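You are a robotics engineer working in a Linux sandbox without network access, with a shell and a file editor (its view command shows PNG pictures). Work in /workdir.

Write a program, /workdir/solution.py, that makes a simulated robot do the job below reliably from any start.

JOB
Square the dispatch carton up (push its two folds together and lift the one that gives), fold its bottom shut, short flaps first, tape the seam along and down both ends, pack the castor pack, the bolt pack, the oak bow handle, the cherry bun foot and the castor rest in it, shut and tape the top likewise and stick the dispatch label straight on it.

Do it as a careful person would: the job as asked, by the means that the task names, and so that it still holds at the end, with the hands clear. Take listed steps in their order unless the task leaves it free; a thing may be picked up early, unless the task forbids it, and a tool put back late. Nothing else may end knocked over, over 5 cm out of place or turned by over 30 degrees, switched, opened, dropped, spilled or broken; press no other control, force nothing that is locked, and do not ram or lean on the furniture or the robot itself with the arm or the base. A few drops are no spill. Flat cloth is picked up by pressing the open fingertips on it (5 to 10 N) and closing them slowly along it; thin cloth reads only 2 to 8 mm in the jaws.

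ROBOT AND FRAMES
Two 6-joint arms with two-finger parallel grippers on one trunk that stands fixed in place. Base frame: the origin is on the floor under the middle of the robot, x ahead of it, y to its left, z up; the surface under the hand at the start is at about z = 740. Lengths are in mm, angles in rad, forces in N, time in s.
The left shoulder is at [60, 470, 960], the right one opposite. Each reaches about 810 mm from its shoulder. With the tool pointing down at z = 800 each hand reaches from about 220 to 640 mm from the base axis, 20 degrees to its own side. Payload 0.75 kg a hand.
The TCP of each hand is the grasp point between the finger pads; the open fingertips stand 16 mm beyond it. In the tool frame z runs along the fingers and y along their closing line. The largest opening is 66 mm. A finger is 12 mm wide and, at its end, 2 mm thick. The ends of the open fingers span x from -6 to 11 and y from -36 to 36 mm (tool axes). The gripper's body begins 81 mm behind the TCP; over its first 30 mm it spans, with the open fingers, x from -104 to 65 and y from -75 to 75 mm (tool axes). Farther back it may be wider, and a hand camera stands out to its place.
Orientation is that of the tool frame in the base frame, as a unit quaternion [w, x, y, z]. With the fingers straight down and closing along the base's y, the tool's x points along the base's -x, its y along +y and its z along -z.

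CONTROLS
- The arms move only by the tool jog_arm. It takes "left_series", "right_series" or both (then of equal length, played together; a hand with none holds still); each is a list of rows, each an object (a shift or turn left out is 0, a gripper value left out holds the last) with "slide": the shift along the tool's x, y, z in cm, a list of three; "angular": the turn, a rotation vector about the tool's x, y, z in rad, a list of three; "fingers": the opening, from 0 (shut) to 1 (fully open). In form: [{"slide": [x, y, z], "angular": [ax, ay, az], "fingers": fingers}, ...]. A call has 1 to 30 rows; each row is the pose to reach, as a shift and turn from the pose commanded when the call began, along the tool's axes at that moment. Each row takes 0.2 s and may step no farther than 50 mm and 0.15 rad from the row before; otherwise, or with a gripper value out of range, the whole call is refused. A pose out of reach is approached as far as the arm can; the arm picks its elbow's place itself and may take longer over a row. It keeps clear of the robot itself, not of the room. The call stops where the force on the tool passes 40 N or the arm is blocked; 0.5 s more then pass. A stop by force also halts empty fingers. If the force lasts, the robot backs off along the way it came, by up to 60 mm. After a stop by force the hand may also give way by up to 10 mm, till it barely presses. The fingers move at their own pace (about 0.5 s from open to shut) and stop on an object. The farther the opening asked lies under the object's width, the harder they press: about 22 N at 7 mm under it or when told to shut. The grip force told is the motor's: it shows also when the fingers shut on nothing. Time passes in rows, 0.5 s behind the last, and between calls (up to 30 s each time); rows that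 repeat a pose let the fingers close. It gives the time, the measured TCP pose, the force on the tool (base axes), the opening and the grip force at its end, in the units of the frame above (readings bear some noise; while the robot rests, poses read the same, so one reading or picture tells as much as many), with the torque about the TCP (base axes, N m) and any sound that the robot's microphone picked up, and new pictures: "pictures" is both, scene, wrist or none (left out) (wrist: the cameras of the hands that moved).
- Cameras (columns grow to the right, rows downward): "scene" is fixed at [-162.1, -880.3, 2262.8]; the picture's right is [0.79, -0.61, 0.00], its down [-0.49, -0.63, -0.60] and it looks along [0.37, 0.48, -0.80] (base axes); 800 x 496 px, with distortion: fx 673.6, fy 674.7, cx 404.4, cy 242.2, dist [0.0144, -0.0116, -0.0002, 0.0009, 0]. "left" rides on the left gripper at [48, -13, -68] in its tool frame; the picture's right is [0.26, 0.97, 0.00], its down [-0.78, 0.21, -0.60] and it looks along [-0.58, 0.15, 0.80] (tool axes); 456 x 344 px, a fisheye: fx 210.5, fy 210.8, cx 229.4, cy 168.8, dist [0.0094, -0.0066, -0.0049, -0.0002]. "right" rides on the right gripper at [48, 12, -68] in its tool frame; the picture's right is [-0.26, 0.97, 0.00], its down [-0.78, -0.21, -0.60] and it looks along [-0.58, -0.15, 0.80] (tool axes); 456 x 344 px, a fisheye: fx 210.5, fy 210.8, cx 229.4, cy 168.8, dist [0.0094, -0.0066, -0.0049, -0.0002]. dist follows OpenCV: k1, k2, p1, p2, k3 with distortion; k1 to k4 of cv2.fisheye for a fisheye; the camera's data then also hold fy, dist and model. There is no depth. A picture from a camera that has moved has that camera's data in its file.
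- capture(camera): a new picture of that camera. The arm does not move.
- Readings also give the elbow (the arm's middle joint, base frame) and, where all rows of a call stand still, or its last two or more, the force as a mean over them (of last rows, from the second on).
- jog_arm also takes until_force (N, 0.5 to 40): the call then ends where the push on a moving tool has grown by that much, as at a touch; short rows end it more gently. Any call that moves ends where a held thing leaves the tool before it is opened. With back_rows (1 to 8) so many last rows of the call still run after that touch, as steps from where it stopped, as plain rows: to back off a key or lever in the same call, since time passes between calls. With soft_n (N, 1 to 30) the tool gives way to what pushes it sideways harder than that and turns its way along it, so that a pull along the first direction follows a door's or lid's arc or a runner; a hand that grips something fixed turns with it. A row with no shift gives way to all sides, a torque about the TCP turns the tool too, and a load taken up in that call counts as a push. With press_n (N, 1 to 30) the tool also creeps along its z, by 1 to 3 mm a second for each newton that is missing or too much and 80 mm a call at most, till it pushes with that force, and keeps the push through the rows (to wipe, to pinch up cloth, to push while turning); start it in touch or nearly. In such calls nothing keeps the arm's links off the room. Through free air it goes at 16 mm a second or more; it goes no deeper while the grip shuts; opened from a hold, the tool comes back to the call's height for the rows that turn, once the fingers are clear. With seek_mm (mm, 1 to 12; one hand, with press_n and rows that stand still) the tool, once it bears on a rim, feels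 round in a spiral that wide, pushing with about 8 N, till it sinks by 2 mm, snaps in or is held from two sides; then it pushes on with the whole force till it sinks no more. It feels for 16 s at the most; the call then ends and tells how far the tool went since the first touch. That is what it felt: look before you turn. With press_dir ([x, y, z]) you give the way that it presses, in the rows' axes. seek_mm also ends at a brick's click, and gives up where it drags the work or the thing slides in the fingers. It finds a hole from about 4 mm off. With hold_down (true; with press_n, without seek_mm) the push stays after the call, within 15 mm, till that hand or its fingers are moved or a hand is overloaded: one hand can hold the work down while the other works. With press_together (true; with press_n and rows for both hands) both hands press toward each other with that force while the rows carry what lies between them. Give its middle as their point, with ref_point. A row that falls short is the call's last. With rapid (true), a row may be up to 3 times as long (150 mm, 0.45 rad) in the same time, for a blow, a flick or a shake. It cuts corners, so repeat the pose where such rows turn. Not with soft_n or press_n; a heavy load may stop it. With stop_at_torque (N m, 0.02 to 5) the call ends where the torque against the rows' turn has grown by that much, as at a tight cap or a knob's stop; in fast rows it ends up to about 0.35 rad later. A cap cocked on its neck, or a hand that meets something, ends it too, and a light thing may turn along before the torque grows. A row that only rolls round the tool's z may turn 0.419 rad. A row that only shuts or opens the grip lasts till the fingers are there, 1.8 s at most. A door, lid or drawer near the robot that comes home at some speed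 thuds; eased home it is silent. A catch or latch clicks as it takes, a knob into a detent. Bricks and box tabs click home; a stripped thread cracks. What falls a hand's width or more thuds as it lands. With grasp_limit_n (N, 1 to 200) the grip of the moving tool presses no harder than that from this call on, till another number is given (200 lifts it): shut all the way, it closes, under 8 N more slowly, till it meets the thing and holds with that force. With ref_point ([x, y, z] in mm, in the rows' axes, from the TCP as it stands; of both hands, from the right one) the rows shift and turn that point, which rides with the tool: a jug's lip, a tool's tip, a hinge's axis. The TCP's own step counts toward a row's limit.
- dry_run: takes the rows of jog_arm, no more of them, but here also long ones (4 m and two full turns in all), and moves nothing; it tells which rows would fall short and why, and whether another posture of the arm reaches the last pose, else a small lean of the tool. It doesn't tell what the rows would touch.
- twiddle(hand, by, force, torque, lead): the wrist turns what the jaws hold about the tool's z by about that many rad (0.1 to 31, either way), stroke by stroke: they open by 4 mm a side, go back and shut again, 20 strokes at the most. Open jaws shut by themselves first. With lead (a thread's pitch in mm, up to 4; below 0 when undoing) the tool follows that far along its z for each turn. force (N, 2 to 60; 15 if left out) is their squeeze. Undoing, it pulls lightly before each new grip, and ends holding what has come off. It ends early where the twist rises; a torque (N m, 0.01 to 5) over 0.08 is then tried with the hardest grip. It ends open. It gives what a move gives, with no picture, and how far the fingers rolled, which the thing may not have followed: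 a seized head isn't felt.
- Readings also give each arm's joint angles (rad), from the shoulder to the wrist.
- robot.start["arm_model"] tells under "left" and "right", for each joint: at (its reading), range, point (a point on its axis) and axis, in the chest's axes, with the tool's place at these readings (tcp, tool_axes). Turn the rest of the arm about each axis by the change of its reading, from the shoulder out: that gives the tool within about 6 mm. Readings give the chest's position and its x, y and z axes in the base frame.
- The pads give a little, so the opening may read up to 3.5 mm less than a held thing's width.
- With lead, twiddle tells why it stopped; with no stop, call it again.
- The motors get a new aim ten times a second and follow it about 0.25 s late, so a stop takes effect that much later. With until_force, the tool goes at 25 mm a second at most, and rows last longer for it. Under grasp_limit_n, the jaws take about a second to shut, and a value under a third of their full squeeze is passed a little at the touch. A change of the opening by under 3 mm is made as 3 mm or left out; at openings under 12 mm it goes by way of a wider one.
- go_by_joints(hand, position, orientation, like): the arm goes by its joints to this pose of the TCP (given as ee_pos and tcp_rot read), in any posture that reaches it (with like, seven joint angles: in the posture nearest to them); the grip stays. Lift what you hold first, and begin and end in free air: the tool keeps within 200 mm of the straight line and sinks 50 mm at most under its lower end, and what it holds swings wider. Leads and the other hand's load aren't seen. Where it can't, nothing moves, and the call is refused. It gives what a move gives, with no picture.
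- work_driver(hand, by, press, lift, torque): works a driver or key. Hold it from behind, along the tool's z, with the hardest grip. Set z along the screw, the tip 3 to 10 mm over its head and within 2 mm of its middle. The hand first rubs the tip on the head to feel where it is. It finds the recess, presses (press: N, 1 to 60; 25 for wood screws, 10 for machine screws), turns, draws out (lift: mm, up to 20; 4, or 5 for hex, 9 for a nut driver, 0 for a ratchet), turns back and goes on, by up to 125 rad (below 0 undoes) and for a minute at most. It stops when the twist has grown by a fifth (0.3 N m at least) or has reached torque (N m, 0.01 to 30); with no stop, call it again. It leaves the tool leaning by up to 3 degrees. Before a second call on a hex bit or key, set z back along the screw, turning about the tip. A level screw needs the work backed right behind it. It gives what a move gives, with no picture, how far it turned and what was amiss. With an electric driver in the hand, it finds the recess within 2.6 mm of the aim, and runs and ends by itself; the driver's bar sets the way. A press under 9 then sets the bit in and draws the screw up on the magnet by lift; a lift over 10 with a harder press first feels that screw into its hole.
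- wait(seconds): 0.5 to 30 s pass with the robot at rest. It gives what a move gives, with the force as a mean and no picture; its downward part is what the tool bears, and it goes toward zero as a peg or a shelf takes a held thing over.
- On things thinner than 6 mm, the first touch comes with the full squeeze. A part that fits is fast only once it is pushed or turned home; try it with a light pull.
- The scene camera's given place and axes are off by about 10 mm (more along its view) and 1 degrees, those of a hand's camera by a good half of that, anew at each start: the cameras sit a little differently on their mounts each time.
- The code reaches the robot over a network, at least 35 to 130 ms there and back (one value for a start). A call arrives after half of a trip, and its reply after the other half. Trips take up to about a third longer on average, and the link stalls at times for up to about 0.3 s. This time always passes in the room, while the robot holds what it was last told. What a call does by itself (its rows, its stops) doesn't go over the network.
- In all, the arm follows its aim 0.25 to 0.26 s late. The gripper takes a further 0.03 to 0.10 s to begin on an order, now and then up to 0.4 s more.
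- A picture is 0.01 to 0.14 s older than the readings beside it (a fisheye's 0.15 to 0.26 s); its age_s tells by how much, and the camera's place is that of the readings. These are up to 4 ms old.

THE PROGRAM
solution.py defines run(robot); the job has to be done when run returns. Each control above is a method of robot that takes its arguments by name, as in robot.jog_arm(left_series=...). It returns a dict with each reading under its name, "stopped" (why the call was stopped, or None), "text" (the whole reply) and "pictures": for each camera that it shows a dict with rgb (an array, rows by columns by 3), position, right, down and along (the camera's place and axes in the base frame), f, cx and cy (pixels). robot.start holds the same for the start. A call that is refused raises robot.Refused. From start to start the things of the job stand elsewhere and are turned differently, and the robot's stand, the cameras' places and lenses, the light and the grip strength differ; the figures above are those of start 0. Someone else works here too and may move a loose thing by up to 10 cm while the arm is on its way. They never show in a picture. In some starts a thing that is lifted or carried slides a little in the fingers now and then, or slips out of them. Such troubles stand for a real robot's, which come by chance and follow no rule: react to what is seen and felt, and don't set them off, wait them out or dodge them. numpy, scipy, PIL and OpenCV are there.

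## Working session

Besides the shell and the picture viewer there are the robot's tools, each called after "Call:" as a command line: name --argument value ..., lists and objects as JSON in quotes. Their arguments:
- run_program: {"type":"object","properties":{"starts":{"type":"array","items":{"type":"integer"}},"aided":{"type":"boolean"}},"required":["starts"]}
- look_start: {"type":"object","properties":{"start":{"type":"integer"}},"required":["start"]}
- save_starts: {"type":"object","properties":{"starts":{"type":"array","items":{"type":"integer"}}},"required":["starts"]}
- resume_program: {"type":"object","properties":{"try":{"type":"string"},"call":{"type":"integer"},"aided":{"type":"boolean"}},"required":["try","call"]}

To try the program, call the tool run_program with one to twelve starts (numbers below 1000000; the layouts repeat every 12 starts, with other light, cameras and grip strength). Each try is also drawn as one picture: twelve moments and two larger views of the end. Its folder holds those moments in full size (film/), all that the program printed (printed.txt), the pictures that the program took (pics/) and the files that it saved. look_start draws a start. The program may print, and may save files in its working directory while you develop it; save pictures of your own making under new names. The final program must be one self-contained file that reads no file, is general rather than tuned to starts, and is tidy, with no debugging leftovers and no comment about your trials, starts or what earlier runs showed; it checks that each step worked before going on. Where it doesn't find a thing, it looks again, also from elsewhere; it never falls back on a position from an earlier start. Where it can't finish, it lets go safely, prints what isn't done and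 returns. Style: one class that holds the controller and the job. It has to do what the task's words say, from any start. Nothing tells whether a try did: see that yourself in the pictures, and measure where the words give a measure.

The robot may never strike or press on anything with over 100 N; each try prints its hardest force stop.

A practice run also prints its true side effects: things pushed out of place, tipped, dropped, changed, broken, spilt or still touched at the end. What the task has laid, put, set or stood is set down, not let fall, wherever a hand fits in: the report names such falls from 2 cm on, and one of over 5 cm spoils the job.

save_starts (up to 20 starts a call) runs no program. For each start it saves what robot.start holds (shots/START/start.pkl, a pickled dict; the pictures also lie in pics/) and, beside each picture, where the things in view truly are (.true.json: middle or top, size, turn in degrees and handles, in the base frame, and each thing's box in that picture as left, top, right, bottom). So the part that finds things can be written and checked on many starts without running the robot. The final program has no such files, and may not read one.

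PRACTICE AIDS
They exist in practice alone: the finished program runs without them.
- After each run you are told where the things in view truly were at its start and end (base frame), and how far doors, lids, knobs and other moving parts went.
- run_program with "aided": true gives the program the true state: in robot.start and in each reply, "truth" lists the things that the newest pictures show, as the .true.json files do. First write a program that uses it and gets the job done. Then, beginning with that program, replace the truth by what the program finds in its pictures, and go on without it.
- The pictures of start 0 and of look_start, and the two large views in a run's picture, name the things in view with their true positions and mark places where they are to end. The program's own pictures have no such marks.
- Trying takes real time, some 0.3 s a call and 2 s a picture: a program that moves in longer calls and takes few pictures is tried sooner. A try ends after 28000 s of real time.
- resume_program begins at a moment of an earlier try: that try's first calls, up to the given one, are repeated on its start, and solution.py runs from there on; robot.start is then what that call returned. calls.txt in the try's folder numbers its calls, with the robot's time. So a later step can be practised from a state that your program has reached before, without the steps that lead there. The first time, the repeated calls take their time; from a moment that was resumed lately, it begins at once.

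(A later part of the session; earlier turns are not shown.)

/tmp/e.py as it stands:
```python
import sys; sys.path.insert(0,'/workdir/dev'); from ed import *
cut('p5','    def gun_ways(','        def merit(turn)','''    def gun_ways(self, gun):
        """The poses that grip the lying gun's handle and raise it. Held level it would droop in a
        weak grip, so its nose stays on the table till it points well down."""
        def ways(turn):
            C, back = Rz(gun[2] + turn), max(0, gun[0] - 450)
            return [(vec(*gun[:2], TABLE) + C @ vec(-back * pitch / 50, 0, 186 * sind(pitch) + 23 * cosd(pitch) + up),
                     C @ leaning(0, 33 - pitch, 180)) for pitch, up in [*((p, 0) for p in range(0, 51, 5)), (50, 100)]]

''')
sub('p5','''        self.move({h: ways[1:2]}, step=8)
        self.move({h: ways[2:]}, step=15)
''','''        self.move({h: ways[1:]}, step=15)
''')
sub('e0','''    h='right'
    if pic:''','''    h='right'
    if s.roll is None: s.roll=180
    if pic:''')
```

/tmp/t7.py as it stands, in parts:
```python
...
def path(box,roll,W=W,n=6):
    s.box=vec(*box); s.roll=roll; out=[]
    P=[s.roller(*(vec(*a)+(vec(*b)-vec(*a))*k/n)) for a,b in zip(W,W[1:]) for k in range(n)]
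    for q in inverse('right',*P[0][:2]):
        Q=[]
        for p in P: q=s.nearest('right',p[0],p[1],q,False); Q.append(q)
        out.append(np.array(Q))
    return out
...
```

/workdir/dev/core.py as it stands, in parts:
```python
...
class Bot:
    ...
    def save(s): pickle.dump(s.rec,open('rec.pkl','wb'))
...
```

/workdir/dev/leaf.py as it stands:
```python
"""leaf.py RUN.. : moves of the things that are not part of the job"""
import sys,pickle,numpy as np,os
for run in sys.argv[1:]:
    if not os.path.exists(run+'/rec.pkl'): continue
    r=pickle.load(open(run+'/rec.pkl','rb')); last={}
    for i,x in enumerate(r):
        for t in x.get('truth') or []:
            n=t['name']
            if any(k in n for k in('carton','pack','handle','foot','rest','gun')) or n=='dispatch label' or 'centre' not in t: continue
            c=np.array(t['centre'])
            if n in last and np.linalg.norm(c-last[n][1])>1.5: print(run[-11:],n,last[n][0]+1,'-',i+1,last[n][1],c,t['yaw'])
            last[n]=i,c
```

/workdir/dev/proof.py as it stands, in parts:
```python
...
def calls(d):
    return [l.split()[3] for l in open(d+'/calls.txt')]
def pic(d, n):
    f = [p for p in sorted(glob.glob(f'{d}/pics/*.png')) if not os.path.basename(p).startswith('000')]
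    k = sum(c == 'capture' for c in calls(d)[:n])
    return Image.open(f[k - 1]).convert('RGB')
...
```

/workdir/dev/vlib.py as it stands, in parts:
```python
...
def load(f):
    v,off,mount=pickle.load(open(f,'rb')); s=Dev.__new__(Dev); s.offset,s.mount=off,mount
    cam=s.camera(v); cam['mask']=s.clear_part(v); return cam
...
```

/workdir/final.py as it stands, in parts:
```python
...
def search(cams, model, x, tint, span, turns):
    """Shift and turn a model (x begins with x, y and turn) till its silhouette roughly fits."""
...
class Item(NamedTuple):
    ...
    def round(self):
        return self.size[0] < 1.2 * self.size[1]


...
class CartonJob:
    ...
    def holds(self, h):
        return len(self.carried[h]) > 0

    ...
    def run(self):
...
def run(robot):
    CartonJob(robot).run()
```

```bash
cd /workdir; cat > dev/strip.py <<'EOF'
"""strip.py OUT RUN from to : the program's pictures between two calls"""
import sys; sys.path.insert(0,'/workdir/dev')
from proof import *
d,a,b=sys.argv[2],int(sys.argv[3]),int(sys.argv[4])
ns=[i+1 for i,k in enumerate(calls(d)) if k=='capture' and a<=i+1<=b]
W,H,C=285,215,6
M=Image.new('RGB',(C*W,-(-len(ns)//C)*H))
for k,n in enumerate(ns):
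    im=pic(d,n).resize((W,H),Image.LANCZOS); ImageDraw.Draw(im).text((3,3),f'#{n}',fill=(255,255,0)); M.paste(im,(k%C*W,k//C*H))
M.save(sys.argv[1])
EOF
python3 dev/strip.py /tmp/s.png runs/103_start76 184 307; sed -n '184,215p;255,290p' runs/103_start76/calls.txt | tr '\n' ';'
```

```text
184 357.8 s capture;185 359.5 s jog_arm;186 359.6 s capture;187 371.8 s jog_arm;188 371.8 s capture;189 373.6 s jog_arm;190 376.6 s jog_arm;191 377.9 s jog_arm;192 379.9 s jog_arm;193 379.9 s capture;194 382.2 s jog_arm;195 384.6 s jog_arm;196 387.0 s jog_arm;197 387.9 s jog_arm;198 389.3 s jog_arm;199 391.0 s jog_arm;200 394.0 s jog_arm;201 397.4 s jog_arm;202 397.4 s capture;203 399.3 s jog_arm;204 401.8 s jog_arm;205 403.6 s jog_arm;206 407.0 s jog_arm;207 407.8 s go_by_joints;208 408.5 s go_by_joints;209 411.1 s jog_arm;210 411.2 s capture;211 411.2 s capture;212 413.9 s jog_arm;213 413.9 s capture;214 415.7 s jog_arm;215 415.8 s capture;255 500.3 s jog_arm;256 501.6 s jog_arm;257 503.2 s jog_arm;258 505.6 s jog_arm;259 508.9 s jog_arm;260 509.0 s capture;261 511.0 s jog_arm;262 513.6 s jog_arm;263 516.6 s jog_arm;264 520.3 s jog_arm;265 521.1 s go_by_joints;266 521.9 s go_by_joints;267 524.3 s jog_arm;268 524.3 s capture;269 524.4 s capture;270 527.0 s jog_arm;271 527.1 s capture;272 529.0 s jog_arm;273 529.0 s capture;274 533.6 s jog_arm;275 533.7 s capture;276 535.7 s jog_arm;277 538.4 s jog_arm;278 539.8 s jog_arm;279 541.6 s jog_arm;280 544.4 s jog_arm;281 545.2 s go_by_joints;282 546.0 s go_by_joints;283 548.4 s jog_arm;284 548.4 s capture;285 548.5 s capture;286 551.2 s jog_arm;287 551.2 s capture;288 553.0 s jog_arm;289 553.0 s capture;290 557.8 s jog_arm;
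```

View /tmp/s.png

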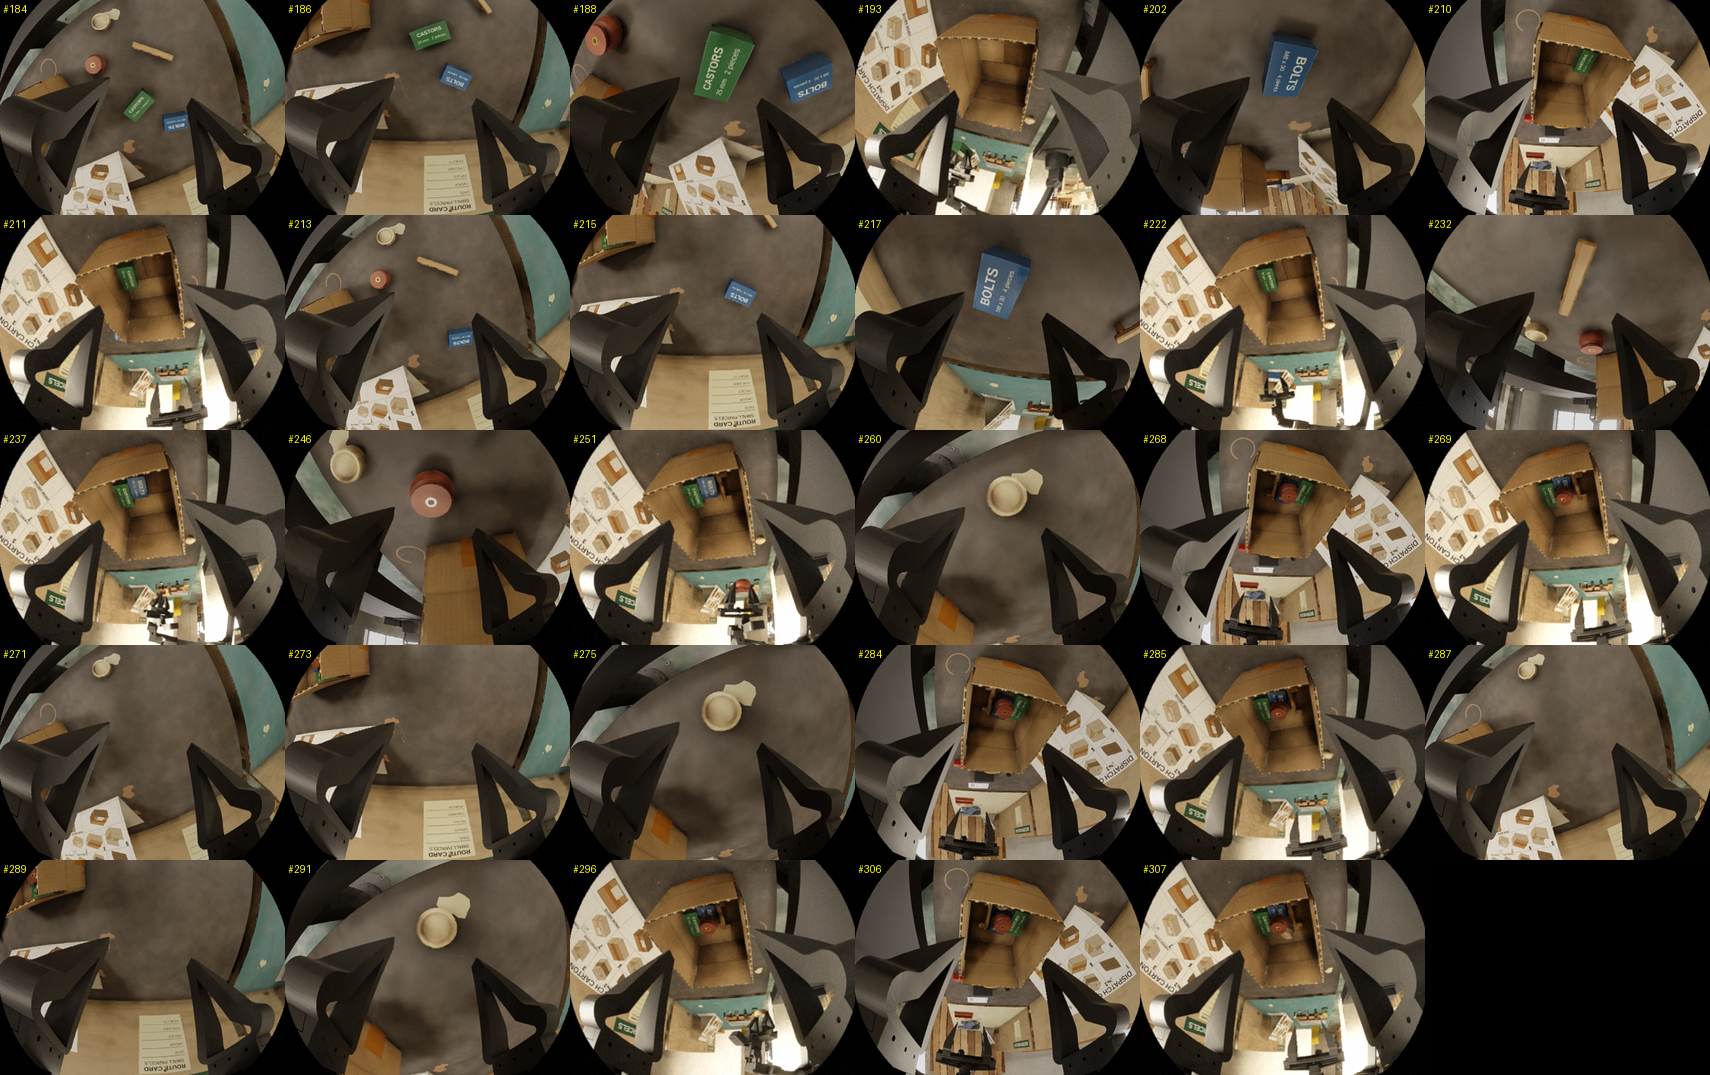

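```bash
cd /workdir; cat dev/mk.sh; cat dev/e0.py | head -80; cat dev/e.py; cat dev/mall; cat dev/sum
```

```text
#!/bin/bash
cd /workdir/dev; cat p?.py e0.py ${1:-e.py} zdev.py > ../solution.py; python3 -m py_compile ../solution.py && echo ok

    def init_job(self): pass
    def showgun(s,tag): G(s,tag,False)
    def showfit(s,cams,model,best):
        if s.mock: return
        s.P('   fit',s.n,best[0],'q%.2f'%best[1],'err',best[0][:3]-s.truebox() if 'carton' in s.T() and any(k+' wall' in s.T() for k in('left','right','back')) else None,*[fit([c],model,best[0],TAN,vec(30,30,10,.1))[0][:3]-best[0][:3] for c in cams if len(cams)>1])
def see(s,tag):
    s.call('capture',camera='scene'); s.show(tag)
def G(s,tag,pic=True):
    h='right'
    if s.roll is None: s.roll=180
    if pic: s.call('capture',camera='scene')
    g=s.truth.get('red tape gun',dict(centre=(0,0,0),handles=[(1,1,1)])); p,R=s.pose(h); c=R.T@(vec(*g['centre'])-p); k=R.T@(vec(*g['handles'][0])-p)
    tb=s.tb
    d=c-k; u=unit(d*vec(1,0,1)); tw=np.degrees(np.arctan2(-d[1],norm(d[[0,2]])))-10.8
    ut=u*cosd(tw)-Y*sind(tw); vt=-Y*cosd(tw)-u*sind(tw); rt=k+236*ut-33*vt
    s.snap(); B=Rz(-s.box[2]); m=B@(p+R@s.gun[0]-vec(*s.box[:2],TABLE+s.rim)) if hasattr(s,'gun') else ''
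    s.P(s.n,tag,'g%.0f tw%.1f'%(np.degrees(np.arctan2(u[0],u[2])),tw),'true',(Rz(-tb[2])@(vec(*g['handles'][0])+R@(rt-k)-vec(*tb[:2],TABLE+s.rim))).round(),'model',np.round(m) if len(m) else '','F',B@s.force(h))
    if s.mock: u=vec(sind(67),0,cosd(67)); rt=180*u+33*Y
    return rt, np.column_stack([u,-Y,np.cross(u,-Y)])
def IT(s):
    try: b=s.truebox()
    except Exception: return 'no box'
    S=Rz(b[2]); return ' | '.join(f"{n.split()[-1][0]+n[0]} {(S.T@(vec(*t['centre'])-vec(*b[:2],TABLE))).round().astype(int).tolist()} y{wrap(t['yaw']-b[2],180):.0f} t{t['tilt']}" for n,t in s.T().items() if n in [i.name for i in ITEMS] and norm(vec(*t['centre'][:2])-s.box[:2])<150)
def LB(s,tag,pic=True):
    if pic: s.call('capture',camera='scene')
    t=s.T().get('label'); b=s.tb; B=Rz(-s.box[2]); o=vec(*s.box[:2],TABLE+s.rim)
    s.P(s.n,tag,*[f'{h[0]} {(B@(s.tip(h)-o)).round()} F{(B@s.force(h)).round()}' for h in HANDS],'label',t and ((Rz(-b[2])@(vec(*t['centre'])-vec(*b[:2],TABLE+s.rim))).round(),round(wrap(t['yaw']+90-b[2],180)),t['tilt']))
def ITS(s):
    if s.mock: return ''
    s.call('capture',camera='scene'); a=IT(s)
    if 'ho' not in a: s.call('capture',camera='left'); a=IT(s)
    return a+' tip %s'%(s.on_box(s.tip('left'))+s.rim*Z).round()+' F%s'%(Rz(-s.box[2])@s.force('left')).round()
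def exp(s):
    s.run()
#!/bin/bash
cd /workdir; for k in ${@:-0 1 2 3 4 5 6 7 8 9 10 11}; do echo -n "$k "; python3 dev/mock.py $k | tail -1; done
#!/bin/bash
# short summary of runs
for d in "$@"; do echo "== $d: $(grep -h 'Not done\|is packed' $d/printed.txt | tail -1)"; /workdir/dev/lg $d | grep -E '!!|stopped|Traceback|MOVED|real |   label|castor rest p|thud|q0\.[0-5]' | cut -c1-230; done
```

```bash
cd /workdir; cat > dev/e_leaf.py <<'EOF'
def exp(s):
    look, call = s.look, s.call
    def look2(h):
        v = look(h)
        if not s.mock and s.now['t'] > 80 and (h == 'right' or s.holds('right')): s.call('capture', camera='scene')
        return v
    s.look = look2
    s.run()
EOF
sh dev/mk.sh e_leaf.py; python3 dev/mock.py 4 | tail -1
```

```text
ok
real 16 s, sim 674 s
```

Call:
run_program --starts '[76,78,75]' --aided true

```text
start 76: the program ran to its end; ended at 769 s after 451 calls; force stops 0; side effects: none; picture: runs/104_start76/film.png
truly, at the start (base frame, mm): dispatch carton middle [408.0, 36.0, 742.0], turned -96.0 degrees; castor pack middle [517.0, 269.0, 757.0], turned 110.0 degrees; dispatch carton inside top [363.0, 40.0, 828.0], turned -96.0 degrees; bolt pack middle [626.0, 336.0, 755.0], turned -111.0 degrees; oak bow handle middle [408.0, 375.0, 755.0], turned 41.0 degrees; cherry bun foot middle [358.0, 230.0, 759.0], turned 155.0 degrees; castor rest middle [265.0, 303.0, 749.0], turned -136.0 degrees; dispatch label middle [411.0, -520.0, 815.0], turned -85.0 degrees; dispatch carton back wall middle [390.0, -133.0, 752.0], turned to 178.0 degrees (shut 90.0, open 0.0); dispatch carton back bottom flap middle [297.0, -123.0, 752.0], turned to 0.0 degrees (shut 90.0, open 0.0); dispatch carton right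 bottom flap middle [297.0, -159.0, 745.0], turned to -0.0 degrees (shut 90.0, open 0.0); dispatch carton front bottom flap middle [314.0, 46.0, 742.0], turned to 0.0 degrees (shut 90.0, open 0.0); dispatch carton left bottom flap middle [322.0, 80.0, 749.0], turned to 0.0 degrees (shut 90.0, open 0.0); dispatch carton left wall middle [411.0, 71.0, 749.0], turned to 2.0 degrees (shut 90.0, open 0.0); dispatch carton back top flap middle [483.0, -143.0, 752.0], turned to 0.0 degrees (shut 90.0, open 0.0); dispatch carton front top flap middle [501.0, 26.0, 742.0], turned to 0.0 degrees (shut 90.0, open 0.0)
truly, at the end (base frame, mm): dispatch label middle [391.0, -92.0, 845.0], turned 45.0 degrees; dispatch carton back top flap middle [394.0, -92.0, 843.0], turned to 90.2 degrees (shut 90.0, open 0.0); dispatch carton left top flap middle [369.0, -8.0, 839.0], turned to 89.9 degrees (shut 90.0, open 0.0); dispatch carton front top flap middle [459.0, -33.0, 843.0], turned to 90.1 degrees (shut 90.0, open 0.0); dispatch carton right top flap middle [484.0, -116.0, 839.0], turned to 89.9 degrees (shut 90.0, open 0.0); dispatch carton back wall middle [364.0, -123.0, 792.0], turned to 88.3 degrees (shut 90.0, open 0.0); dispatch carton left wall middle [339.0, 23.0, 792.0], turned to 91.7 degrees (shut 90.0, open 0.0); dispatch carton right wall middle [514.0, -147.0, 792.0], turned to 91.7 degrees (shut 90.0, open 0.0); red tape gun middle [431.0, -351.0, 769.0], turned -3.0 degrees; leaflet middle [741.0, -101.0, 873.0], turned -88.0 degrees; label feeder middle [438.0, -517.0, 777.0], turned -85.0 degrees
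truly, parts that move: dispatch carton back wall turns from 90 (shut) to 0 (open) degrees: 178 at the start, 45 to 178 on the way, 88.3 at the end; dispatch carton back bottom flap turns from 90 (shut) to 0 (open) degrees: 0 at the start, -1.5 to 90.3 on the way, 90 at the end; dispatch carton right bottom flap turns from 90 (shut) to 0 (open) degrees: -0 at the start, -0 to 147.4 on the way, 89.7 at the end; dispatch carton front bottom flap turns from 90 (shut) to 0 (open) degrees: 0 at the start, -1.4 to 90.3 on the way, 90.1 at the end; dispatch carton left bottom flap turns from 90 (shut) to 0 (open) degrees: 0 at the start, 0 to 147.6 on the way, 89.7 at the end; dispatch carton left wall turns from 90 (shut) to 0 (open) degrees: 2 at the start, 2 to 135 on the way, 91.7 at the end; dispatch carton back top flap turns from 90 (shut) to 0 (open) degrees: 0 at the start, -1.6 to 90.3 on the way, 90.2 at the end; dispatch carton front top flap turns from 90 (shut) to 0 (open) degrees: 0 at the start, 0 to 90.3 on the way, 90.1 at the end
The carton is packed, taped and labelled.

start 78: the program ran to its end; ended at 777 s after 459 calls; force stops 0; side effects: none; picture: runs/104_start78/film.png
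truly, at the start (base frame, mm): castor pack middle [709.0, 243.0, 757.0], turned -111.0 degrees; dispatch carton inside top [445.0, 40.0, 828.0], turned -90.0 degrees; bolt pack middle [554.0, 308.0, 755.0], turned 55.0 degrees; oak bow handle middle [440.0, 267.0, 755.0], turned -149.0 degrees; cherry bun foot middle [407.0, 397.0, 759.0], turned -148.0 degrees; castor rest middle [327.0, 278.0, 749.0], turned -41.0 degrees; dispatch label middle [575.0, -490.0, 815.0], turned -90.0 degrees; label feeder middle [601.0, -490.0, 777.0], turned -90.0 degrees; dispatch carton left bottom flap middle [400.0, 75.0, 749.0], turned to 0.0 degrees (shut 90.0, open 0.0); dispatch carton front bottom flap middle [396.0, 40.0, 742.0], turned to 0.0 degrees (shut 90.0, open 0.0); dispatch carton left wall middle [490.0, 75.0, 749.0], turned to 2.0 degrees (shut 90.0, open 0.0); red tape gun middle [499.0, -349.0, 769.0], turned 0.0 degrees; dispatch carton left top flap middle [580.0, 75.0, 749.0], turned to 0.0 degrees (shut 90.0, open 0.0)
truly, at the end (base frame, mm): dispatch carton middle [489.0, -17.0, 792.0], turned -46.0 degrees; dispatch label middle [398.0, -103.0, 845.0], turned 45.0 degrees; dispatch carton back top flap middle [393.0, -105.0, 843.0], turned to 90.2 degrees (shut 90.0, open 0.0); dispatch carton left top flap middle [370.0, -21.0, 839.0], turned to 89.9 degrees (shut 90.0, open 0.0); dispatch carton front top flap middle [458.0, -47.0, 843.0], turned to 90.2 degrees (shut 90.0, open 0.0); dispatch carton right top flap middle [481.0, -132.0, 839.0], turned to 89.9 degrees (shut 90.0, open 0.0); dispatch carton back wall middle [362.0, -135.0, 792.0], turned to 88.6 degrees (shut 90.0, open 0.0); dispatch carton left wall middle [340.0, 11.0,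 792.0], turned to 91.4 degrees (shut 90.0, open 0.0); dispatch carton right wall middle [511.0, -163.0, 792.0], turned to 91.4 degrees (shut 90.0, open 0.0); red tape gun middle [489.0, -351.0, 769.0], turned 1.0 degrees; label feeder middle [601.0, -490.0, 777.0], turned -90.0 degrees
truly, parts that move: dispatch carton left bottom flap turns from 90 (shut) to 0 (open) degrees: 0 at the start, 0 to 147.4 on the way, 89.7 at the end; dispatch carton front bottom flap turns from 90 (shut) to 0 (open) degrees: 0 at the start, 0 to 90.3 on the way, 90.1 at the end; dispatch carton left wall turns from 90 (shut) to 0 (open) degrees: 2 at the start, 2 to 135 on the way, 91.4 at the end; dispatch carton left top flap turns from 90 (shut) to 0 (open) degrees: 0 at the start, 0 to 147 on the way, 89.9 at the end; dispatch carton back bottom flap turns from 90 (shut) to 0 (open) degrees: 0 at the start, 0 to 90.3 on the way, 90 at the end; dispatch carton right bottom flap turns from 90 (shut) to 0 (open) degrees: -0 at the start, -0 to 146.9 on the way, 89.8 at the end; dispatch carton right wall turns from 90 (shut) to 0 (open) degrees: 2 at the start, 2 to 135 on the way, 91.4 at the end; dispatch carton back wall turns from 90 (shut) to 0 (open) degrees: 178 at the start, 45 to 178 on the way, 88.6 at the end
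The carton is packed, taped and labelled.

start 75: the program ran to its end; ended at 784 s after 465 calls; force stops 0; side effects: none; picture: runs/104_start75/film.png
truly, at the start (base frame, mm): dispatch carton middle [491.0, 16.0, 742.0], turned -111.0 degrees; castor pack middle [647.0, 286.0, 757.0], turned -155.0 degrees; dispatch carton inside top [449.0, 32.0, 828.0], turned -111.0 degrees; bolt pack middle [469.0, 291.0, 755.0], turned 47.0 degrees; oak bow handle middle [533.0, 409.0, 755.0], turned 169.0 degrees; cherry bun foot middle [372.0, 220.0, 759.0], turned -95.0 degrees; castor rest middle [377.0, 318.0, 749.0], turned 26.0 degrees; dispatch label middle [580.0, -527.0, 815.0], turned -94.0 degrees; dispatch carton back bottom flap middle [342.0, -108.0, 752.0], turned to 0.0 degrees (shut 90.0, open 0.0); dispatch carton front bottom flap middle [403.0, 50.0, 742.0], turned to 0.0 degrees (shut 90.0, open 0.0); dispatch carton back wall middle [429.0, -142.0, 752.0], turned to 178.0 degrees (shut 90.0, open 0.0); dispatch carton left bottom flap middle [420.0, 81.0, 749.0], turned to 0.0 degrees (shut 90.0, open 0.0); dispatch carton left wall middle [503.0, 49.0, 749.0], turned to 2.0 degrees (shut 90.0, open 0.0); dispatch carton back top flap middle [517.0, -176.0, 752.0], turned to 0.0 degrees (shut 90.0, open 0.0); dispatch carton front top flap middle [578.0, -18.0, 742.0], turned to 0.0 degrees (shut 90.0, open 0.0); dispatch carton left top flap middle [587.0, 16.0, 749.0], turned to 0.0 degrees (shut 90.0, open 0.0)
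truly, at the end (base frame, mm): dispatch carton middle [480.0, -7.0, 792.0], turned -44.0 degrees; dispatch label middle [389.0, -100.0, 845.0], turned 46.0 degrees; dispatch carton back top flap middle [391.0, -102.0, 843.0], turned to 90.2 degrees (shut 90.0, open 0.0); dispatch carton left top flap middle [365.0, -15.0, 839.0], turned to 89.9 degrees (shut 90.0, open 0.0); dispatch carton front top flap middle [450.0, -38.0, 843.0], turned to 90.2 degrees (shut 90.0, open 0.0); dispatch carton right top flap middle [477.0, -125.0, 839.0], turned to 89.9 degrees (shut 90.0, open 0.0); dispatch carton back wall middle [361.0, -133.0, 792.0], turned to 90.9 degrees (shut 90.0, open 0.0); dispatch carton left wall middle [333.0, 15.0, 792.0], turned to 89.1 degrees (shut 90.0, open 0.0); dispatch carton right wall middle [508.0, -155.0, 792.0], turned to 89.1 degrees (shut 90.0, open 0.0); red tape gun middle [556.0, -370.0, 769.0], turned -5.0 degrees; leaflet middle [821.0, -48.0, 873.0], turned -99.0 degrees
truly, parts that move: dispatch carton back bottom flap turns from 90 (shut) to 0 (open) degrees: 0 at the start, -1.5 to 90.3 on the way, 90 at the end; dispatch carton front bottom flap turns from 90 (shut) to 0 (open) degrees: 0 at the start, -1.4 to 90.3 on the way, 90.1 at the end; dispatch carton back wall turns from 90 (shut) to 0 (open) degrees: 178 at the start, 45 to 178 on the way, 90.9 at the end; dispatch carton left bottom flap turns from 90 (shut) to 0 (open) degrees: 0 at the start, 0 to 148.3 on the way, 89.7 at the end; dispatch carton left wall turns from 90 (shut) to 0 (open) degrees: 2 at the start, 2 to 135 on the way, 89.1 at the end; dispatch carton back top flap turns from 90 (shut) to 0 (open) degrees: 0 at the start, -1.5 to 90.3 on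 the way, 90.2 at the end; dispatch carton front top flap turns from 90 (shut) to 0 (open) degrees: 0 at the start, 0 to 90.3 on the way, 90.2 at the end; dispatch carton left top flap turns from 90 (shut) to 0 (open) degrees: 0 at the start, 0 to 147.1 on the way, 89.9 at the end
The carton is packed, taped and labelled.
```

```bash
cd /workdir; cp keep/final_v1.py solution.py; python3 dev/leaf.py runs/104*; for d in runs/104*; do echo == $d; grep -E '!!|>>|MOVED|Trace|^\[.*(tumble|shift|seal|pack|label|square)' $d/log.txt | grep -v -E 'heard: (rip|snap)' | cut -c1-170; done
```

```text
104_start76 leaflet 14 - 332 [ 718. -101.  873.] [ 735. -101.  873.] -90.0
104_start76 leaflet 356 - 357 [ 735. -101.  873.] [ 741. -101.  873.] -88.0
104_start76 label feeder 420 - 421 [ 436. -518.  777.] [ 438. -517.  777.] -85.0
== runs/104_start75
[50] square_up t=91.4 C[449, -70, 742] y-113 t0 a=93.5 
[62] tumble t=120.7 C[301, -9, 876] y-87 t90 a=86.4 
[82] shift t=167.9 C[359, -144, 876] y-44 t90 a=89.8 lbo=89 rbo=88 
[174] seal t=293.8 C[356, -151, 876] y-43 t90 a=89.1 babo=90 fbo=90 lbo=90 rbo=90 
[184] shift t=312.0 C[306, -10, 876] y-89 t90 a=89.1 babo=90 fbo=90 lbo=90 rbo=90 
[195] tumble t=334.1 C[392, -9, 915] y-89 t180 a=89.1 babo=90 fbo=90 lbo=90 rbo=90 
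[206] tumble t=358.7 C[479, -7, 792] y-90 t90 a=89.1 babo=90 lbo=90 rbo=90 
  >> 261 stopped in row 4 (left hand): the held thing left the tool; the commanded pose is now the measured one
  !! a move ended early: stopped in row 4 (left hand): the held thing left the tool; the commanded pose is now the measured one
[307] pack t=535.6 C[481, -5, 792] y-89 t90 a=89.1 lbo=90 rbo=90 
[325] shift t=579.4 C[478, -18, 792] y-43 t90 a=89.1 babo=90 lbo=90 lt=88 rbo=90 rt=88 
[417] seal t=706.7 C[475, -23, 792] y-43 t90 a=89.1 bat=90 ft=90 lt=90 rt=90 
[427] shift t=720.8 C[479, -4, 792] y-44 t90 a=89.1 bat=90 ft=90 lt=90 rt=90 
[465] label t=784.0 C[480, -7, 792] y-44 t90 a=89.1 bat=90 ft=90 lt=90 rt=90 
== runs/104_start76
[50] square_up t=91.6 C[391, -77, 742] y-96 t0 a=93.5 
[62] tumble t=119.3 C[310, -4, 876] y-87 t90 a=86.6 
[82] shift t=168.5 C[368, -141, 876] y-45 t90 a=92 lbo=88 rbo=88 
[172] seal t=294.6 C[364, -146, 876] y-46 t90 a=91.8 babo=90 fbo=90 lbo=90 rbo=90 
[182] shift t=312.1 C[313, -7, 876] y-91 t90 a=91.8 babo=90 fbo=90 lbo=90 rbo=90 
[193] tumble t=334.0 C[396, -7, 915] y-89 t180 a=91.8 babo=90 fbo=90 lbo=90 rbo=90 
[204] tumble t=357.8 C[483, -6, 792] y-88 t90 a=91.8 babo=90 lbo=90 rbo=90 
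[293] pack t=514.6 C[492, -8, 792] y-88 t90 a=91.8 lbo=90 
[311] shift t=558.6 C[489, -14, 792] y-44 t90 a=91.8 lbo=90 lt=88 rt=88 
[401] seal t=685.6 C[485, -22, 792] y-45 t90 a=91.7 bat=90 ft=90 lt=90 rt=90 
[411] shift t=699.7 C[489, -1, 792] y-44 t90 a=91.7 bat=90 ft=90 lt=90 rt=90 
[451] label t=768.5 C[489, -2, 792] y-44 t90 a=91.7 bat=90 ft=90 lt=90 rt=90 
== runs/104_start78
[50] square_up t=92.5 C[485, -83, 742] y-90 t0 a=93.4 
[62] tumble t=119.7 C[308, -12, 876] y-91 t90 a=89.8 
[82] shift t=168.6 C[363, -153, 876] y-45 t90 a=92.1 lbo=88 rbo=88 
[174] seal t=296.6 C[359, -156, 876] y-45 t90 a=91.5 babo=90 fbo=90 lbo=90 rbo=90 
[184] shift t=314.5 C[312, -16, 876] y-90 t90 a=91.5 babo=90 fbo=90 lbo=90 rbo=90 
[195] tumble t=336.2 C[392, -15, 915] y-90 t180 a=91.5 babo=90 fbo=90 lbo=90 rbo=90 
[206] tumble t=360.6 C[485, -18, 792] y-90 t90 a=91.4 fbo=90 rbo=90 
[297] pack t=525.4 C[487, -17, 792] y-90 t90 a=91.4 lbo=90 
[315] shift t=569.5 C[487, -27, 792] y-44 t90 a=91.4 babo=90 lbo=90 lt=88 rbo=90 rt=88 
[407] seal t=698.5 C[482, -33, 792] y-44 t90 a=91.4 bat=90 ft=90 lt=90 rt=90 
[421] shift t=714.7 C[488, -15, 792] y-46 t90 a=91.4 bat=90 ft=90 lt=90 rt=90 
[459] label t=777.1 C[489, -17, 792] y-46 t90 a=91.4 bat=90 ft=90 lt=90 rt=90 
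```

```bash
cd /workdir; python3 - <<'EOF'
import pickle,glob,re,numpy as np
L={}
for d in sorted(glob.glob('runs/09[27]_start*')+glob.glob('runs/104*')):
    k=int(re.search(r'start(\d+)',d).group(1))%12
    r=pickle.load(open(d+'/rec.pkl','rb'))
    for x in r[:20]+r[20:]:
        for t in x.get('truth') or []:
            if 'centre' in t: L.setdefault(k,{}).setdefault(t['name'],t)
for k in sorted(L):
    o=L[k]
    print(k,*[f"{n[-7:]} {o[n]['centre'][:2]} {o[n]['yaw']}" for n in ('leaflet','dispatch carton','red tape gun','label feeder') if n in o])
print(set(n for o in L.values() for n in o if 'carton' not in n))
print(L[4]['leaflet'])
EOF
sed -n 350,362p runs/104_start76/calls.txt; grep -E '^3(4|5|6)[0-9] ' runs/104_start76/log.txt | cut -c1-150
```

```text
0 leaflet [825.0, 53.0] -90.0  carton [472.0, 57.0] -105.0 ape gun [545.0, -319.0] 0.0  feeder [488.0, -496.0] -86.0
1 leaflet [831.0, 0.0] -90.0  carton [424.0, 24.0] -74.0 ape gun [490.0, -340.0] 2.0  feeder [444.0, -527.0] -76.0
2 leaflet [850.0, 54.0] -99.0  carton [503.0, 18.0] -106.0 ape gun [566.0, -341.0] -7.0  feeder [704.0, -508.0] -82.0
3 leaflet [821.0, -48.0] -99.0  carton [491.0, 16.0] -111.0 ape gun [560.0, -361.0] 5.0  feeder [606.0, -528.0] -94.0
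4 leaflet [718.0, -101.0] -93.0  carton [408.0, 36.0] -96.0 ape gun [422.0, -350.0] -2.0  feeder [436.0, -518.0] -85.0
5 leaflet [801.0, 67.0] -98.0  carton [445.0, 53.0] -92.0 ape gun [510.0, -318.0] 3.0  feeder [656.0, -522.0] -92.0
6 leaflet [849.0, -50.0] -90.0  carton [490.0, 40.0] -90.0 ape gun [499.0, -349.0] 0.0  feeder [601.0, -490.0] -90.0
7 leaflet [766.0, -96.0] -89.0  carton [386.0, 64.0] -89.0 ape gun [392.0, -321.0] -9.0  feeder [632.0, -397.0] -95.0
8 leaflet [822.0, -2.0] -79.0  carton [440.0, 41.0] -77.0 ape gun [556.0, -331.0] 9.0  feeder [573.0, -512.0] -88.0
9 leaflet [905.0, 61.0] -82.0  carton [488.0, 71.0] -92.0 ape gun [657.0, -294.0] -2.0  feeder [764.0, -452.0] -74.0
10 leaflet [799.0, -50.0] -90.0  carton [440.0, 40.0] -90.0 ape gun [449.0, -349.0] 0.0  feeder [551.0, -490.0] -90.0
11 leaflet [878.0, -77.0] -90.0  carton [474.0, 9.0] -102.0 ape gun [557.0, -332.0] -9.0  feeder [467.0, -536.0] -63.0
{'label feeder', 'red tape gun', 'bolt pack', 'leaflet', 'cherry bun foot', 'dispatch label', 'castor rest', 'castor pack', 'oak bow handle'}
{'name': 'leaflet', 'centre': [718.0, -101.0, 873.0], 'size': [420.0, 193.0, 265.0], 'yaw': -93.0, 'tilt': 0, 'foot_top_z': [740.0, 1005.0]}
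350 613.5 s capture
351 615.4 s jog_arm
352 616.2 s jog_arm
353 618.3 s jog_arm
354 623.7 s jog_arm
355 623.8 s capture
356 623.8 s capture
357 625.3 s jog_arm
358 626.9 s jog_arm
359 628.6 s jog_arm
360 631.6 s jog_arm
361 633.4 s jog_arm
362 633.4 s capture
347 measured g51 tw-0.8 true [-278.  182.    7.] model [-275.  175.    6.] F [ 0.6 -0.1 -4.3]
356 measured g47 tw-0.8 true [-184.  -11.    2.] model [-184.  -10.   -3.] F [ 2.9  2.  -4.3]
357 (-165, -52, -53) g47 tw-0.3 true [-166.   -3.  -40.] model [-165.   -3.  -44.] F [ 5.1  3.9 -2.5]
358 (-135, -50, -53) g47 tw0.6 true [-135.   -4.  -49.] model [-132.   -3.  -50.] F [-9.1 -2.8 -5.6]
359 (-135, -2, -53) g47 tw2.4 true [-130.   -7.    5.] model [-125.   -7.    9.] F [-3.9 -0.7 -3.7]
360 (-134, 14, -20) g47 tw0.7 true [-122.   -6.   21.] model [-121.   -5.   20.] F [-1.6 -3.7 -4.5]
361 (-124, 17, -5) g47 tw0.3 true [-112.   -5.   16.] model [-111.   -3.   16.] F [-1.4 -3.7 -4.7]
363 measured g47 tw0.3 true [-112.   -5.   16.] model [-111.   -0.   14.] F [-1.4 -3.7 -4.7]
364 (-65, 13, 20) g48 tw0.7 true [-62.   0.  11.] model [-60.   2.   8.] F [-1.5  0.4  8.5]
366 measured g48 tw0.3 true [-60.   2.  11.] model [-60.   2.   8.] F [-1.5  0.4  8.5]
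369 (20, 13, 23) g49 tw2.0 true [21.  4. 11.] model [27.  2.  7.] F [-2.3  1.1  5.5]
```

View /workdir/runs/104_start76/film/00_0s.png

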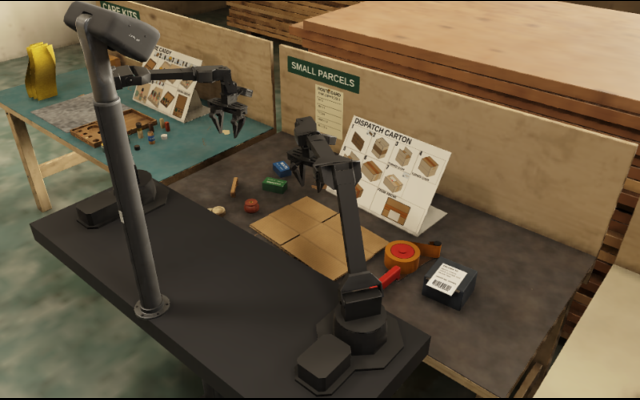

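```bash
cd /workdir
for d in runs/0[89]* runs/10*; do [ -f $d/log.txt ] || continue; n=$(grep -c . $d/calls.txt); r=$(grep -h -E '^  !!|MOVED' $d/log.txt | sed 's/a move ended early: //; s/; the commanded.*//; s/stopped in row [0-9]* //' | cut -c1-75 | tr '\n' '|'); p=$(tail -1 $d/printed.txt | cut -c1-60); [ -n "$r" ] && echo "${d#runs/} $n $r => ${p/The carton is packed, taped and labelled./OK}"; done | cut -c1-330; ls -d runs/0[89]* runs/10* | wc -l
```

```text
080_start23 40   !! the right hand cannot reach [ 243.  113. 1124.]| => 
081_start14 448   !! bare|  !! bare|  !! bare| => Stopped because the tape has gaps. Not done: tape the top, l
081_start23 319   MOVED 46 carton [454.0, -78.0, 742.0] [447.0, -96.0, 742.0]|  !! lay_tape the tape was not cut|  MOVED 294 cherry bun foot [535.0, 419.0, 816.0] [383.0, 588.0, 765.0]|  !! (left hand): the held thing left the tool|  MOVED 295 cherry bun foot [383.0, 588.0, 765.0] [259.0, 595.0, 19.0]| => Stopped because the che
081_start30 404   !! lay_tape the arm fell short| => OK
081_start31 308   !! lay_tape the tape was not cut|  !! lay_tape the tape was not cut|  !! lay_tape the tape was not cut|  !! lay_tape the tape was not cut| => Stopped because the tape was not cut. Not done: tape the bot
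081_start32 448   !! lay_tape the tape was not cut|  !! a finger came down on the oak bow handle| => OK
085_start24 508   MOVED 46 carton [427.0, -81.0, 742.0] [418.0, -101.0, 742.0]|  !! g (right hand): the held thing left the tool|  !! the oak bow handle was not gripped properly|  !! bare| => OK
085_start33 408   MOVED 46 carton [479.0, -82.0, 742.0] [478.0, -95.0, 742.0]|  !! return_gun (right hand): the arm was blocked| => OK
085_start34 355   !! the oak bow handle was not gripped properly|  !! g (left hand): the arm was blocked|  !! g the arm fell short|  !! g the arm fell short|  !! g the arm fell short|  !! g the arm fell short|  !! g the arm fell short|  !! g the arm fell short|  !! g the arm fell short|  !! g the arm fell short| => Not done: sto
085_start39 341   !! g a long flap did not come down flat|  !! g the right hand cannot reach [ 593. -176.  885.]|  !! g the right hand cannot reach [ 591. -176.  885.]|  !! g the right hand cannot reach [ 591. -176.  885.]|  !! g the right hand cannot reach [ 591. -176.  885.]|  !! g the right hand cannot reach [ 591. -177.  885
086_start34 240   !! the oak bow handle was not gripped properly| => 
087_start34 318   !! g the arm fell short|  MOVED 312 red tape gun [448.0, -353.0, 769.0] [437.0, -340.0, 769.0]| => 
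088_start42 370   !! lay_tape the arm fell short|  !! lay_tape the arm fell short|  !! lay_tape the arm fell short|  !! the left arm cannot turn far enough at [349. -15. 771.]|  !! the left arm cannot turn far enough at [362. -10. 790.]|  !! the left hand cannot reach [ 793. -160.  854.]|  !! the left hand cannot reach [ 793. -1
088_start44 302   !! (left hand): the held thing left the tool|  !! the left arm cannot turn far enough at [351. -16. 771.]|  !! the left arm cannot turn far enough at [351. -17. 778.]|  !! the left arm cannot turn far enough at [351. -16. 778.]|  !! the left arm cannot turn far enough at [351. -16. 771.]|  !! the left arm canno
088_start45 417   !! the castor rest was not gripped properly| => OK
088_start46 410   !! (left hand): the held thing left the tool| => OK
088_start47 387   MOVED 46 carton [452.0, -80.0, 742.0] [447.0, -95.0, 742.0]| => OK
090_start44 301   !! (left hand): the held thing left the tool| => 
092_start50 537   MOVED 46 carton [469.0, -79.0, 742.0] [462.0, -94.0, 742.0]|  !! bare|  !! bare|  !! bare|  !! the castor pack was not gripped properly| => Not done: the tape on the bottom has gaps.
092_start51 403   !! a finger came down on the castor pack|  !! the castor rest is not where it was|  !! lay_tape (right hand): the held thing left the tool|  MOVED 344 red tape gun [476.0, -360.0, 976.0] [598.0, -153.0, 818.0]|  !! lay_tape the tape gun was not found|  !! lay_tape the tape gun was not found|  !! lay_tape the ta
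092_start53 397   MOVED 357 red tape gun [508.0, -319.0, 769.0] [495.0, -306.0, 769.0]| => OK
092_start54 527   !! bare|  !! bare| => OK
094_start54 262   !! bare|  !! bare|  !! bare| => 
095_start50 212   !! lay_tape the right hand cannot reach [ 218.  122. 1056.]| => 
097_start60 409   !! the castor rest is not where it was|  MOVED 369 red tape gun [545.0, -317.0, 769.0] [530.0, -304.0, 769.0]| => OK
097_start61 398   MOVED 27 carton [424.0, 24.0, 742.0] [423.0, 46.0, 742.0]| => OK
097_start62 395   !! the oak bow handle was not gripped properly| => OK
097_start63 458   !! lay_tape the tape was not cut| => OK
097_start65 404   !! the bolt pack was not gripped properly| => OK
097_start66 401   !! (left hand): the held thing left the tool| => OK
097_start68 415   !! the cherry bun foot was not gripped properly| => OK
097_start69 452   !! lay_tape the tape gun sits badly in the hand|  MOVED 241 bolt pack [424.0, 306.0, 814.0] [426.0, 309.0, 868.0]|  MOVED 242 bolt pack [426.0, 309.0, 868.0] [427.0, 309.0, 786.0]|  MOVED 243 bolt pack [427.0, 309.0, 786.0] [427.0, 310.0, 755.0]|  !! (left hand): the held thing left the tool| => OK
097_start71 555   !! lay_tape the tape was not cut|  !! (left hand): the held thing left the tool|  !! the cherry bun foot was not gripped properly|  !! bare| => OK
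098_start71 507   !! lay_tape the tape did not take| => 
099_start71 507   !! lay_tape the tape did not take| => 
104_start75 465   !! (left hand): the held thing left the tool| => OK
80
```

```bash
cd /workdir; python3 - <<'EOF'
import pickle,glob,re,os,numpy as np
for d in sorted(glob.glob('runs/0[789]*')+glob.glob('runs/10*')):
    if not os.path.exists(d+'/rec.pkl'): continue
    try: r=pickle.load(open(d+'/rec.pkl','rb'))
    except Exception: continue
    for i,x in enumerate(r):
        if x.get('stopped') and 'held thing' in x['stopped']:
            h='right' if 'right hand' in x['stopped'] else 'left'
            prev=[y for y in r[:i] if h+'_ee_pos' in y]
            o=f"{d[5:]} #{i+1} {x['stopped'][:30]} from {np.round(prev[-1][h+'_ee_pos'])} to {np.round(x[h+'_ee_pos'])} w{prev[-1][h+'_grip_width']:.0f}"
            if h=='right':
                g=[t for y in r[i:i+14] for t in y.get('truth') or [] if t['name']=='red tape gun']
                if g: o+=f" gun {g[-1]['centre']} yaw {g[-1]['yaw']} tilt {g[-1]['tilt']}"
            print(o)
EOF
```

```text
076_start23 #170 stopped in row 25 (right hand) from [ 518. -366.  973.] to [ 648. -317. 1070.] w22 gun [733.0, -443.0, 789.0] yaw 137.0 tilt 90
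076_start25 #343 stopped in row 9 (right hand): from [ 456. -371.  970.] to [ 468. -368.  818.] w22 gun [483.0, -344.0, 769.0] yaw -9.0 tilt 0
076_start28 #193 stopped in row 6 (right hand): from [ 374. -374.  800.] to [ 379. -367.  881.] w22 gun [395.0, -355.0, 769.0] yaw -7.0 tilt 0
081_start23 #294 stopped in row 7 (left hand):  from [536. 415. 827.] to [538. 418. 974.] w52
083_start23 #4 stopped in row 1 (left hand):  from [536. 416. 888.] to [536. 416. 909.] w52
083_start23 #5 stopped in row 1 (left hand):  from [536. 416. 909.] to [536. 417. 921.] w0
084_start23 #9 stopped in row 1 (left hand):  from [537. 417. 907.] to [537. 417. 927.] w53
085_start24 #88 stopped in row 11 (right hand) from [ 371. -167.  998.] to [ 343. -187. 1038.] w3 gun [545.0, -319.0, 769.0] yaw 0.0 tilt 0
088_start44 #212 stopped in row 4 (left hand):  from [542. 229. 766.] to [539. 232. 822.] w48
088_start46 #212 stopped in row 4 (left hand):  from [486. 366. 766.] to [484. 366. 825.] w48
090_start44 #5 stopped in row 4 (left hand):  from [542. 229. 766.] to [540. 230. 822.] w48
092_start51 #343 stopped in row 10 (right hand) from [ 449. -376. 1004.] to [ 512. -316. 1071.] w22 gun [598.0, -153.0, 818.0] yaw -46.0 tilt 138
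097_start66 #250 stopped in row 4 (left hand):  from [323. 275. 756.] to [328. 271. 820.] w48
097_start69 #243 stopped in row 1 (left hand):  from [428. 305. 984.] to [429. 300. 989.] w48
097_start71 #260 stopped in row 11 (left hand): from [436. -22. 878.] to [435. -25. 784.] w48
104_start75 #261 stopped in row 4 (left hand):  from [375. 224. 769.] to [374. 225. 829.] w52
```

```bash
cd /workdir; grep -E '^(3[234][0-9]|1[01][0-9]) |  >> 34' runs/092_start51/log.txt | cut -c1-140 | head -30; sed -n 322,345p runs/092_start51/calls.txt | tr '\n' ';'; ls runs/092_start51/snaps | sort -n | awk '$1+0>325 && $1+0<346' | tr '\n' ' '; python3 - <<'EOF'
import pickle,numpy as np
r=pickle.load(open('/workdir/runs/092_start51/rec.pkl','rb'))
for i in range(322,345):
    x=r[i]
    if 'right_ee_pos' in x: print(i+1,x['right_ee_pos'],x['right_grip_width'],x['right_finger_force'],x.get('heard'))
print(r[342]['text'][:600])
EOF
```

```text
109 measured g53 tw-0.5 true [-329.  144.  -70.] model [-328.  136.  -74.] F [-0.1 -0.9 -5.8]
116 measured g51 tw-0.3 true [-176.   -7.    4.] model [-182.   -1.   -3.] F [ 3.9  4.1 -5.2]
117 (-160, -56, -35) g52 tw-0.6 true [-153.   -3.  -50.] model [-160.    0.  -58.] F [-4.1 -3.6 -4.7]
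118 (-135, -52, -35, (8, 1)) g51 tw7.0 true [-135.  -11.  -60.] model [-125.   -4.  -50.] F [-9.6 -3.2 -4.1]
337 measured g53 tw-0.8 true [-325.  159.   14.] model [-324.  146.   12.] F [-0.1  0.2 -6.3]
  >> 343 heard: thud | stopped in row 10 (right hand): the held thing left the tool; the commanded pose is now the measured one
322 637.4 s jog_arm;323 641.0 s wait;324 643.2 s jog_arm;325 646.9 s jog_arm;326 647.0 s capture;327 647.1 s capture;328 650.7 s jog_arm;329 650.8 s capture;330 656.2 s jog_arm;331 656.3 s capture;332 658.0 s jog_arm;333 658.1 s capture;334 659.5 s jog_arm;335 661.1 s jog_arm;336 667.1 s jog_arm;337 667.2 s capture;338 668.2 s jog_arm;339 668.3 s capture;340 670.3 s jog_arm;341 671.1 s jog_arm;342 673.3 s jog_arm;343 676.4 s jog_arm;344 680.0 s jog_arm;345 680.8 s go_by_joints;327.pkl 328.pkl 330.pkl 332.pkl 334.pkl 335.pkl 336.pkl 337.pkl 338.pkl 340.pkl 341.pkl 342.pkl 344.pkl 323 [411.5, -127.1, 858.5] 0.0 20.6 None
324 [370.3, -168.6, 966.6] 0.0 20.9 None
325 [381.0, -221.1, 1022.2] 65.9 0.1 None
328 [442.6, -342.8, 1017.3] 65.9 0.1 None
330 [491.5, -389.1, 891.4] 48.0 0.1 None
332 [502.9, -390.2, 829.2] 48.0 0.1 None
334 [527.3, -392.0, 764.2] 48.0 0.1 None
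335 [530.1, -392.2, 764.1] 21.8 25.9 None
336 [448.5, -375.7, 1001.9] 21.8 25.9 None
338 [448.4, -375.7, 1002.8] 21.8 25.6 None
340 [448.9, -375.7, 1003.6] 21.8 26.7 None
341 [448.9, -375.7, 1003.8] 21.8 26.1 None
342 [449.0, -375.8, 1004.2] 21.8 26.3 None
343 [512.1, -316.0, 1071.3] 0.0 20.4 thud
344 [510.6, -315.9, 1109.7] 0.0 19.4 None
345 [510.7, -315.9, 1109.8] 0.0 19.9 None
t: 676.4
left_ee_pos: [380.8, -39.9, 863.6]
left_tcp_rot: [0.248, 0.294, 0.916, -0.109]
left_force: [-2.2, 2.2, 5.3]
left_torque: [0.05, 0.08, 0.0]
left_grip_width: 65.7
left_finger_force: 0.0
left_joint angles: [1.068, 0.661, 0.0, 1.344, -0.3, 0.637, 0.642]
left_elbow: [171.0, 267.0, 1160.0]
right_ee_pos: [512.1, -316.0, 1071.3]
right_tcp_rot: [-0.246, 0.866, -0.422, -0.108]
right_force: [0.5, -0.9, 0.2]
right_torque: [0.05, 0.02, 0.0]
right_grip_width: 0.0
right_finger_force: 20.4
right_joint angles: [0.112, 0.321, 0.0, 1.196, 0.538, 1.539, -2.117]
right_elbow: [210.1, -453.0, 1226.2]
right 
```

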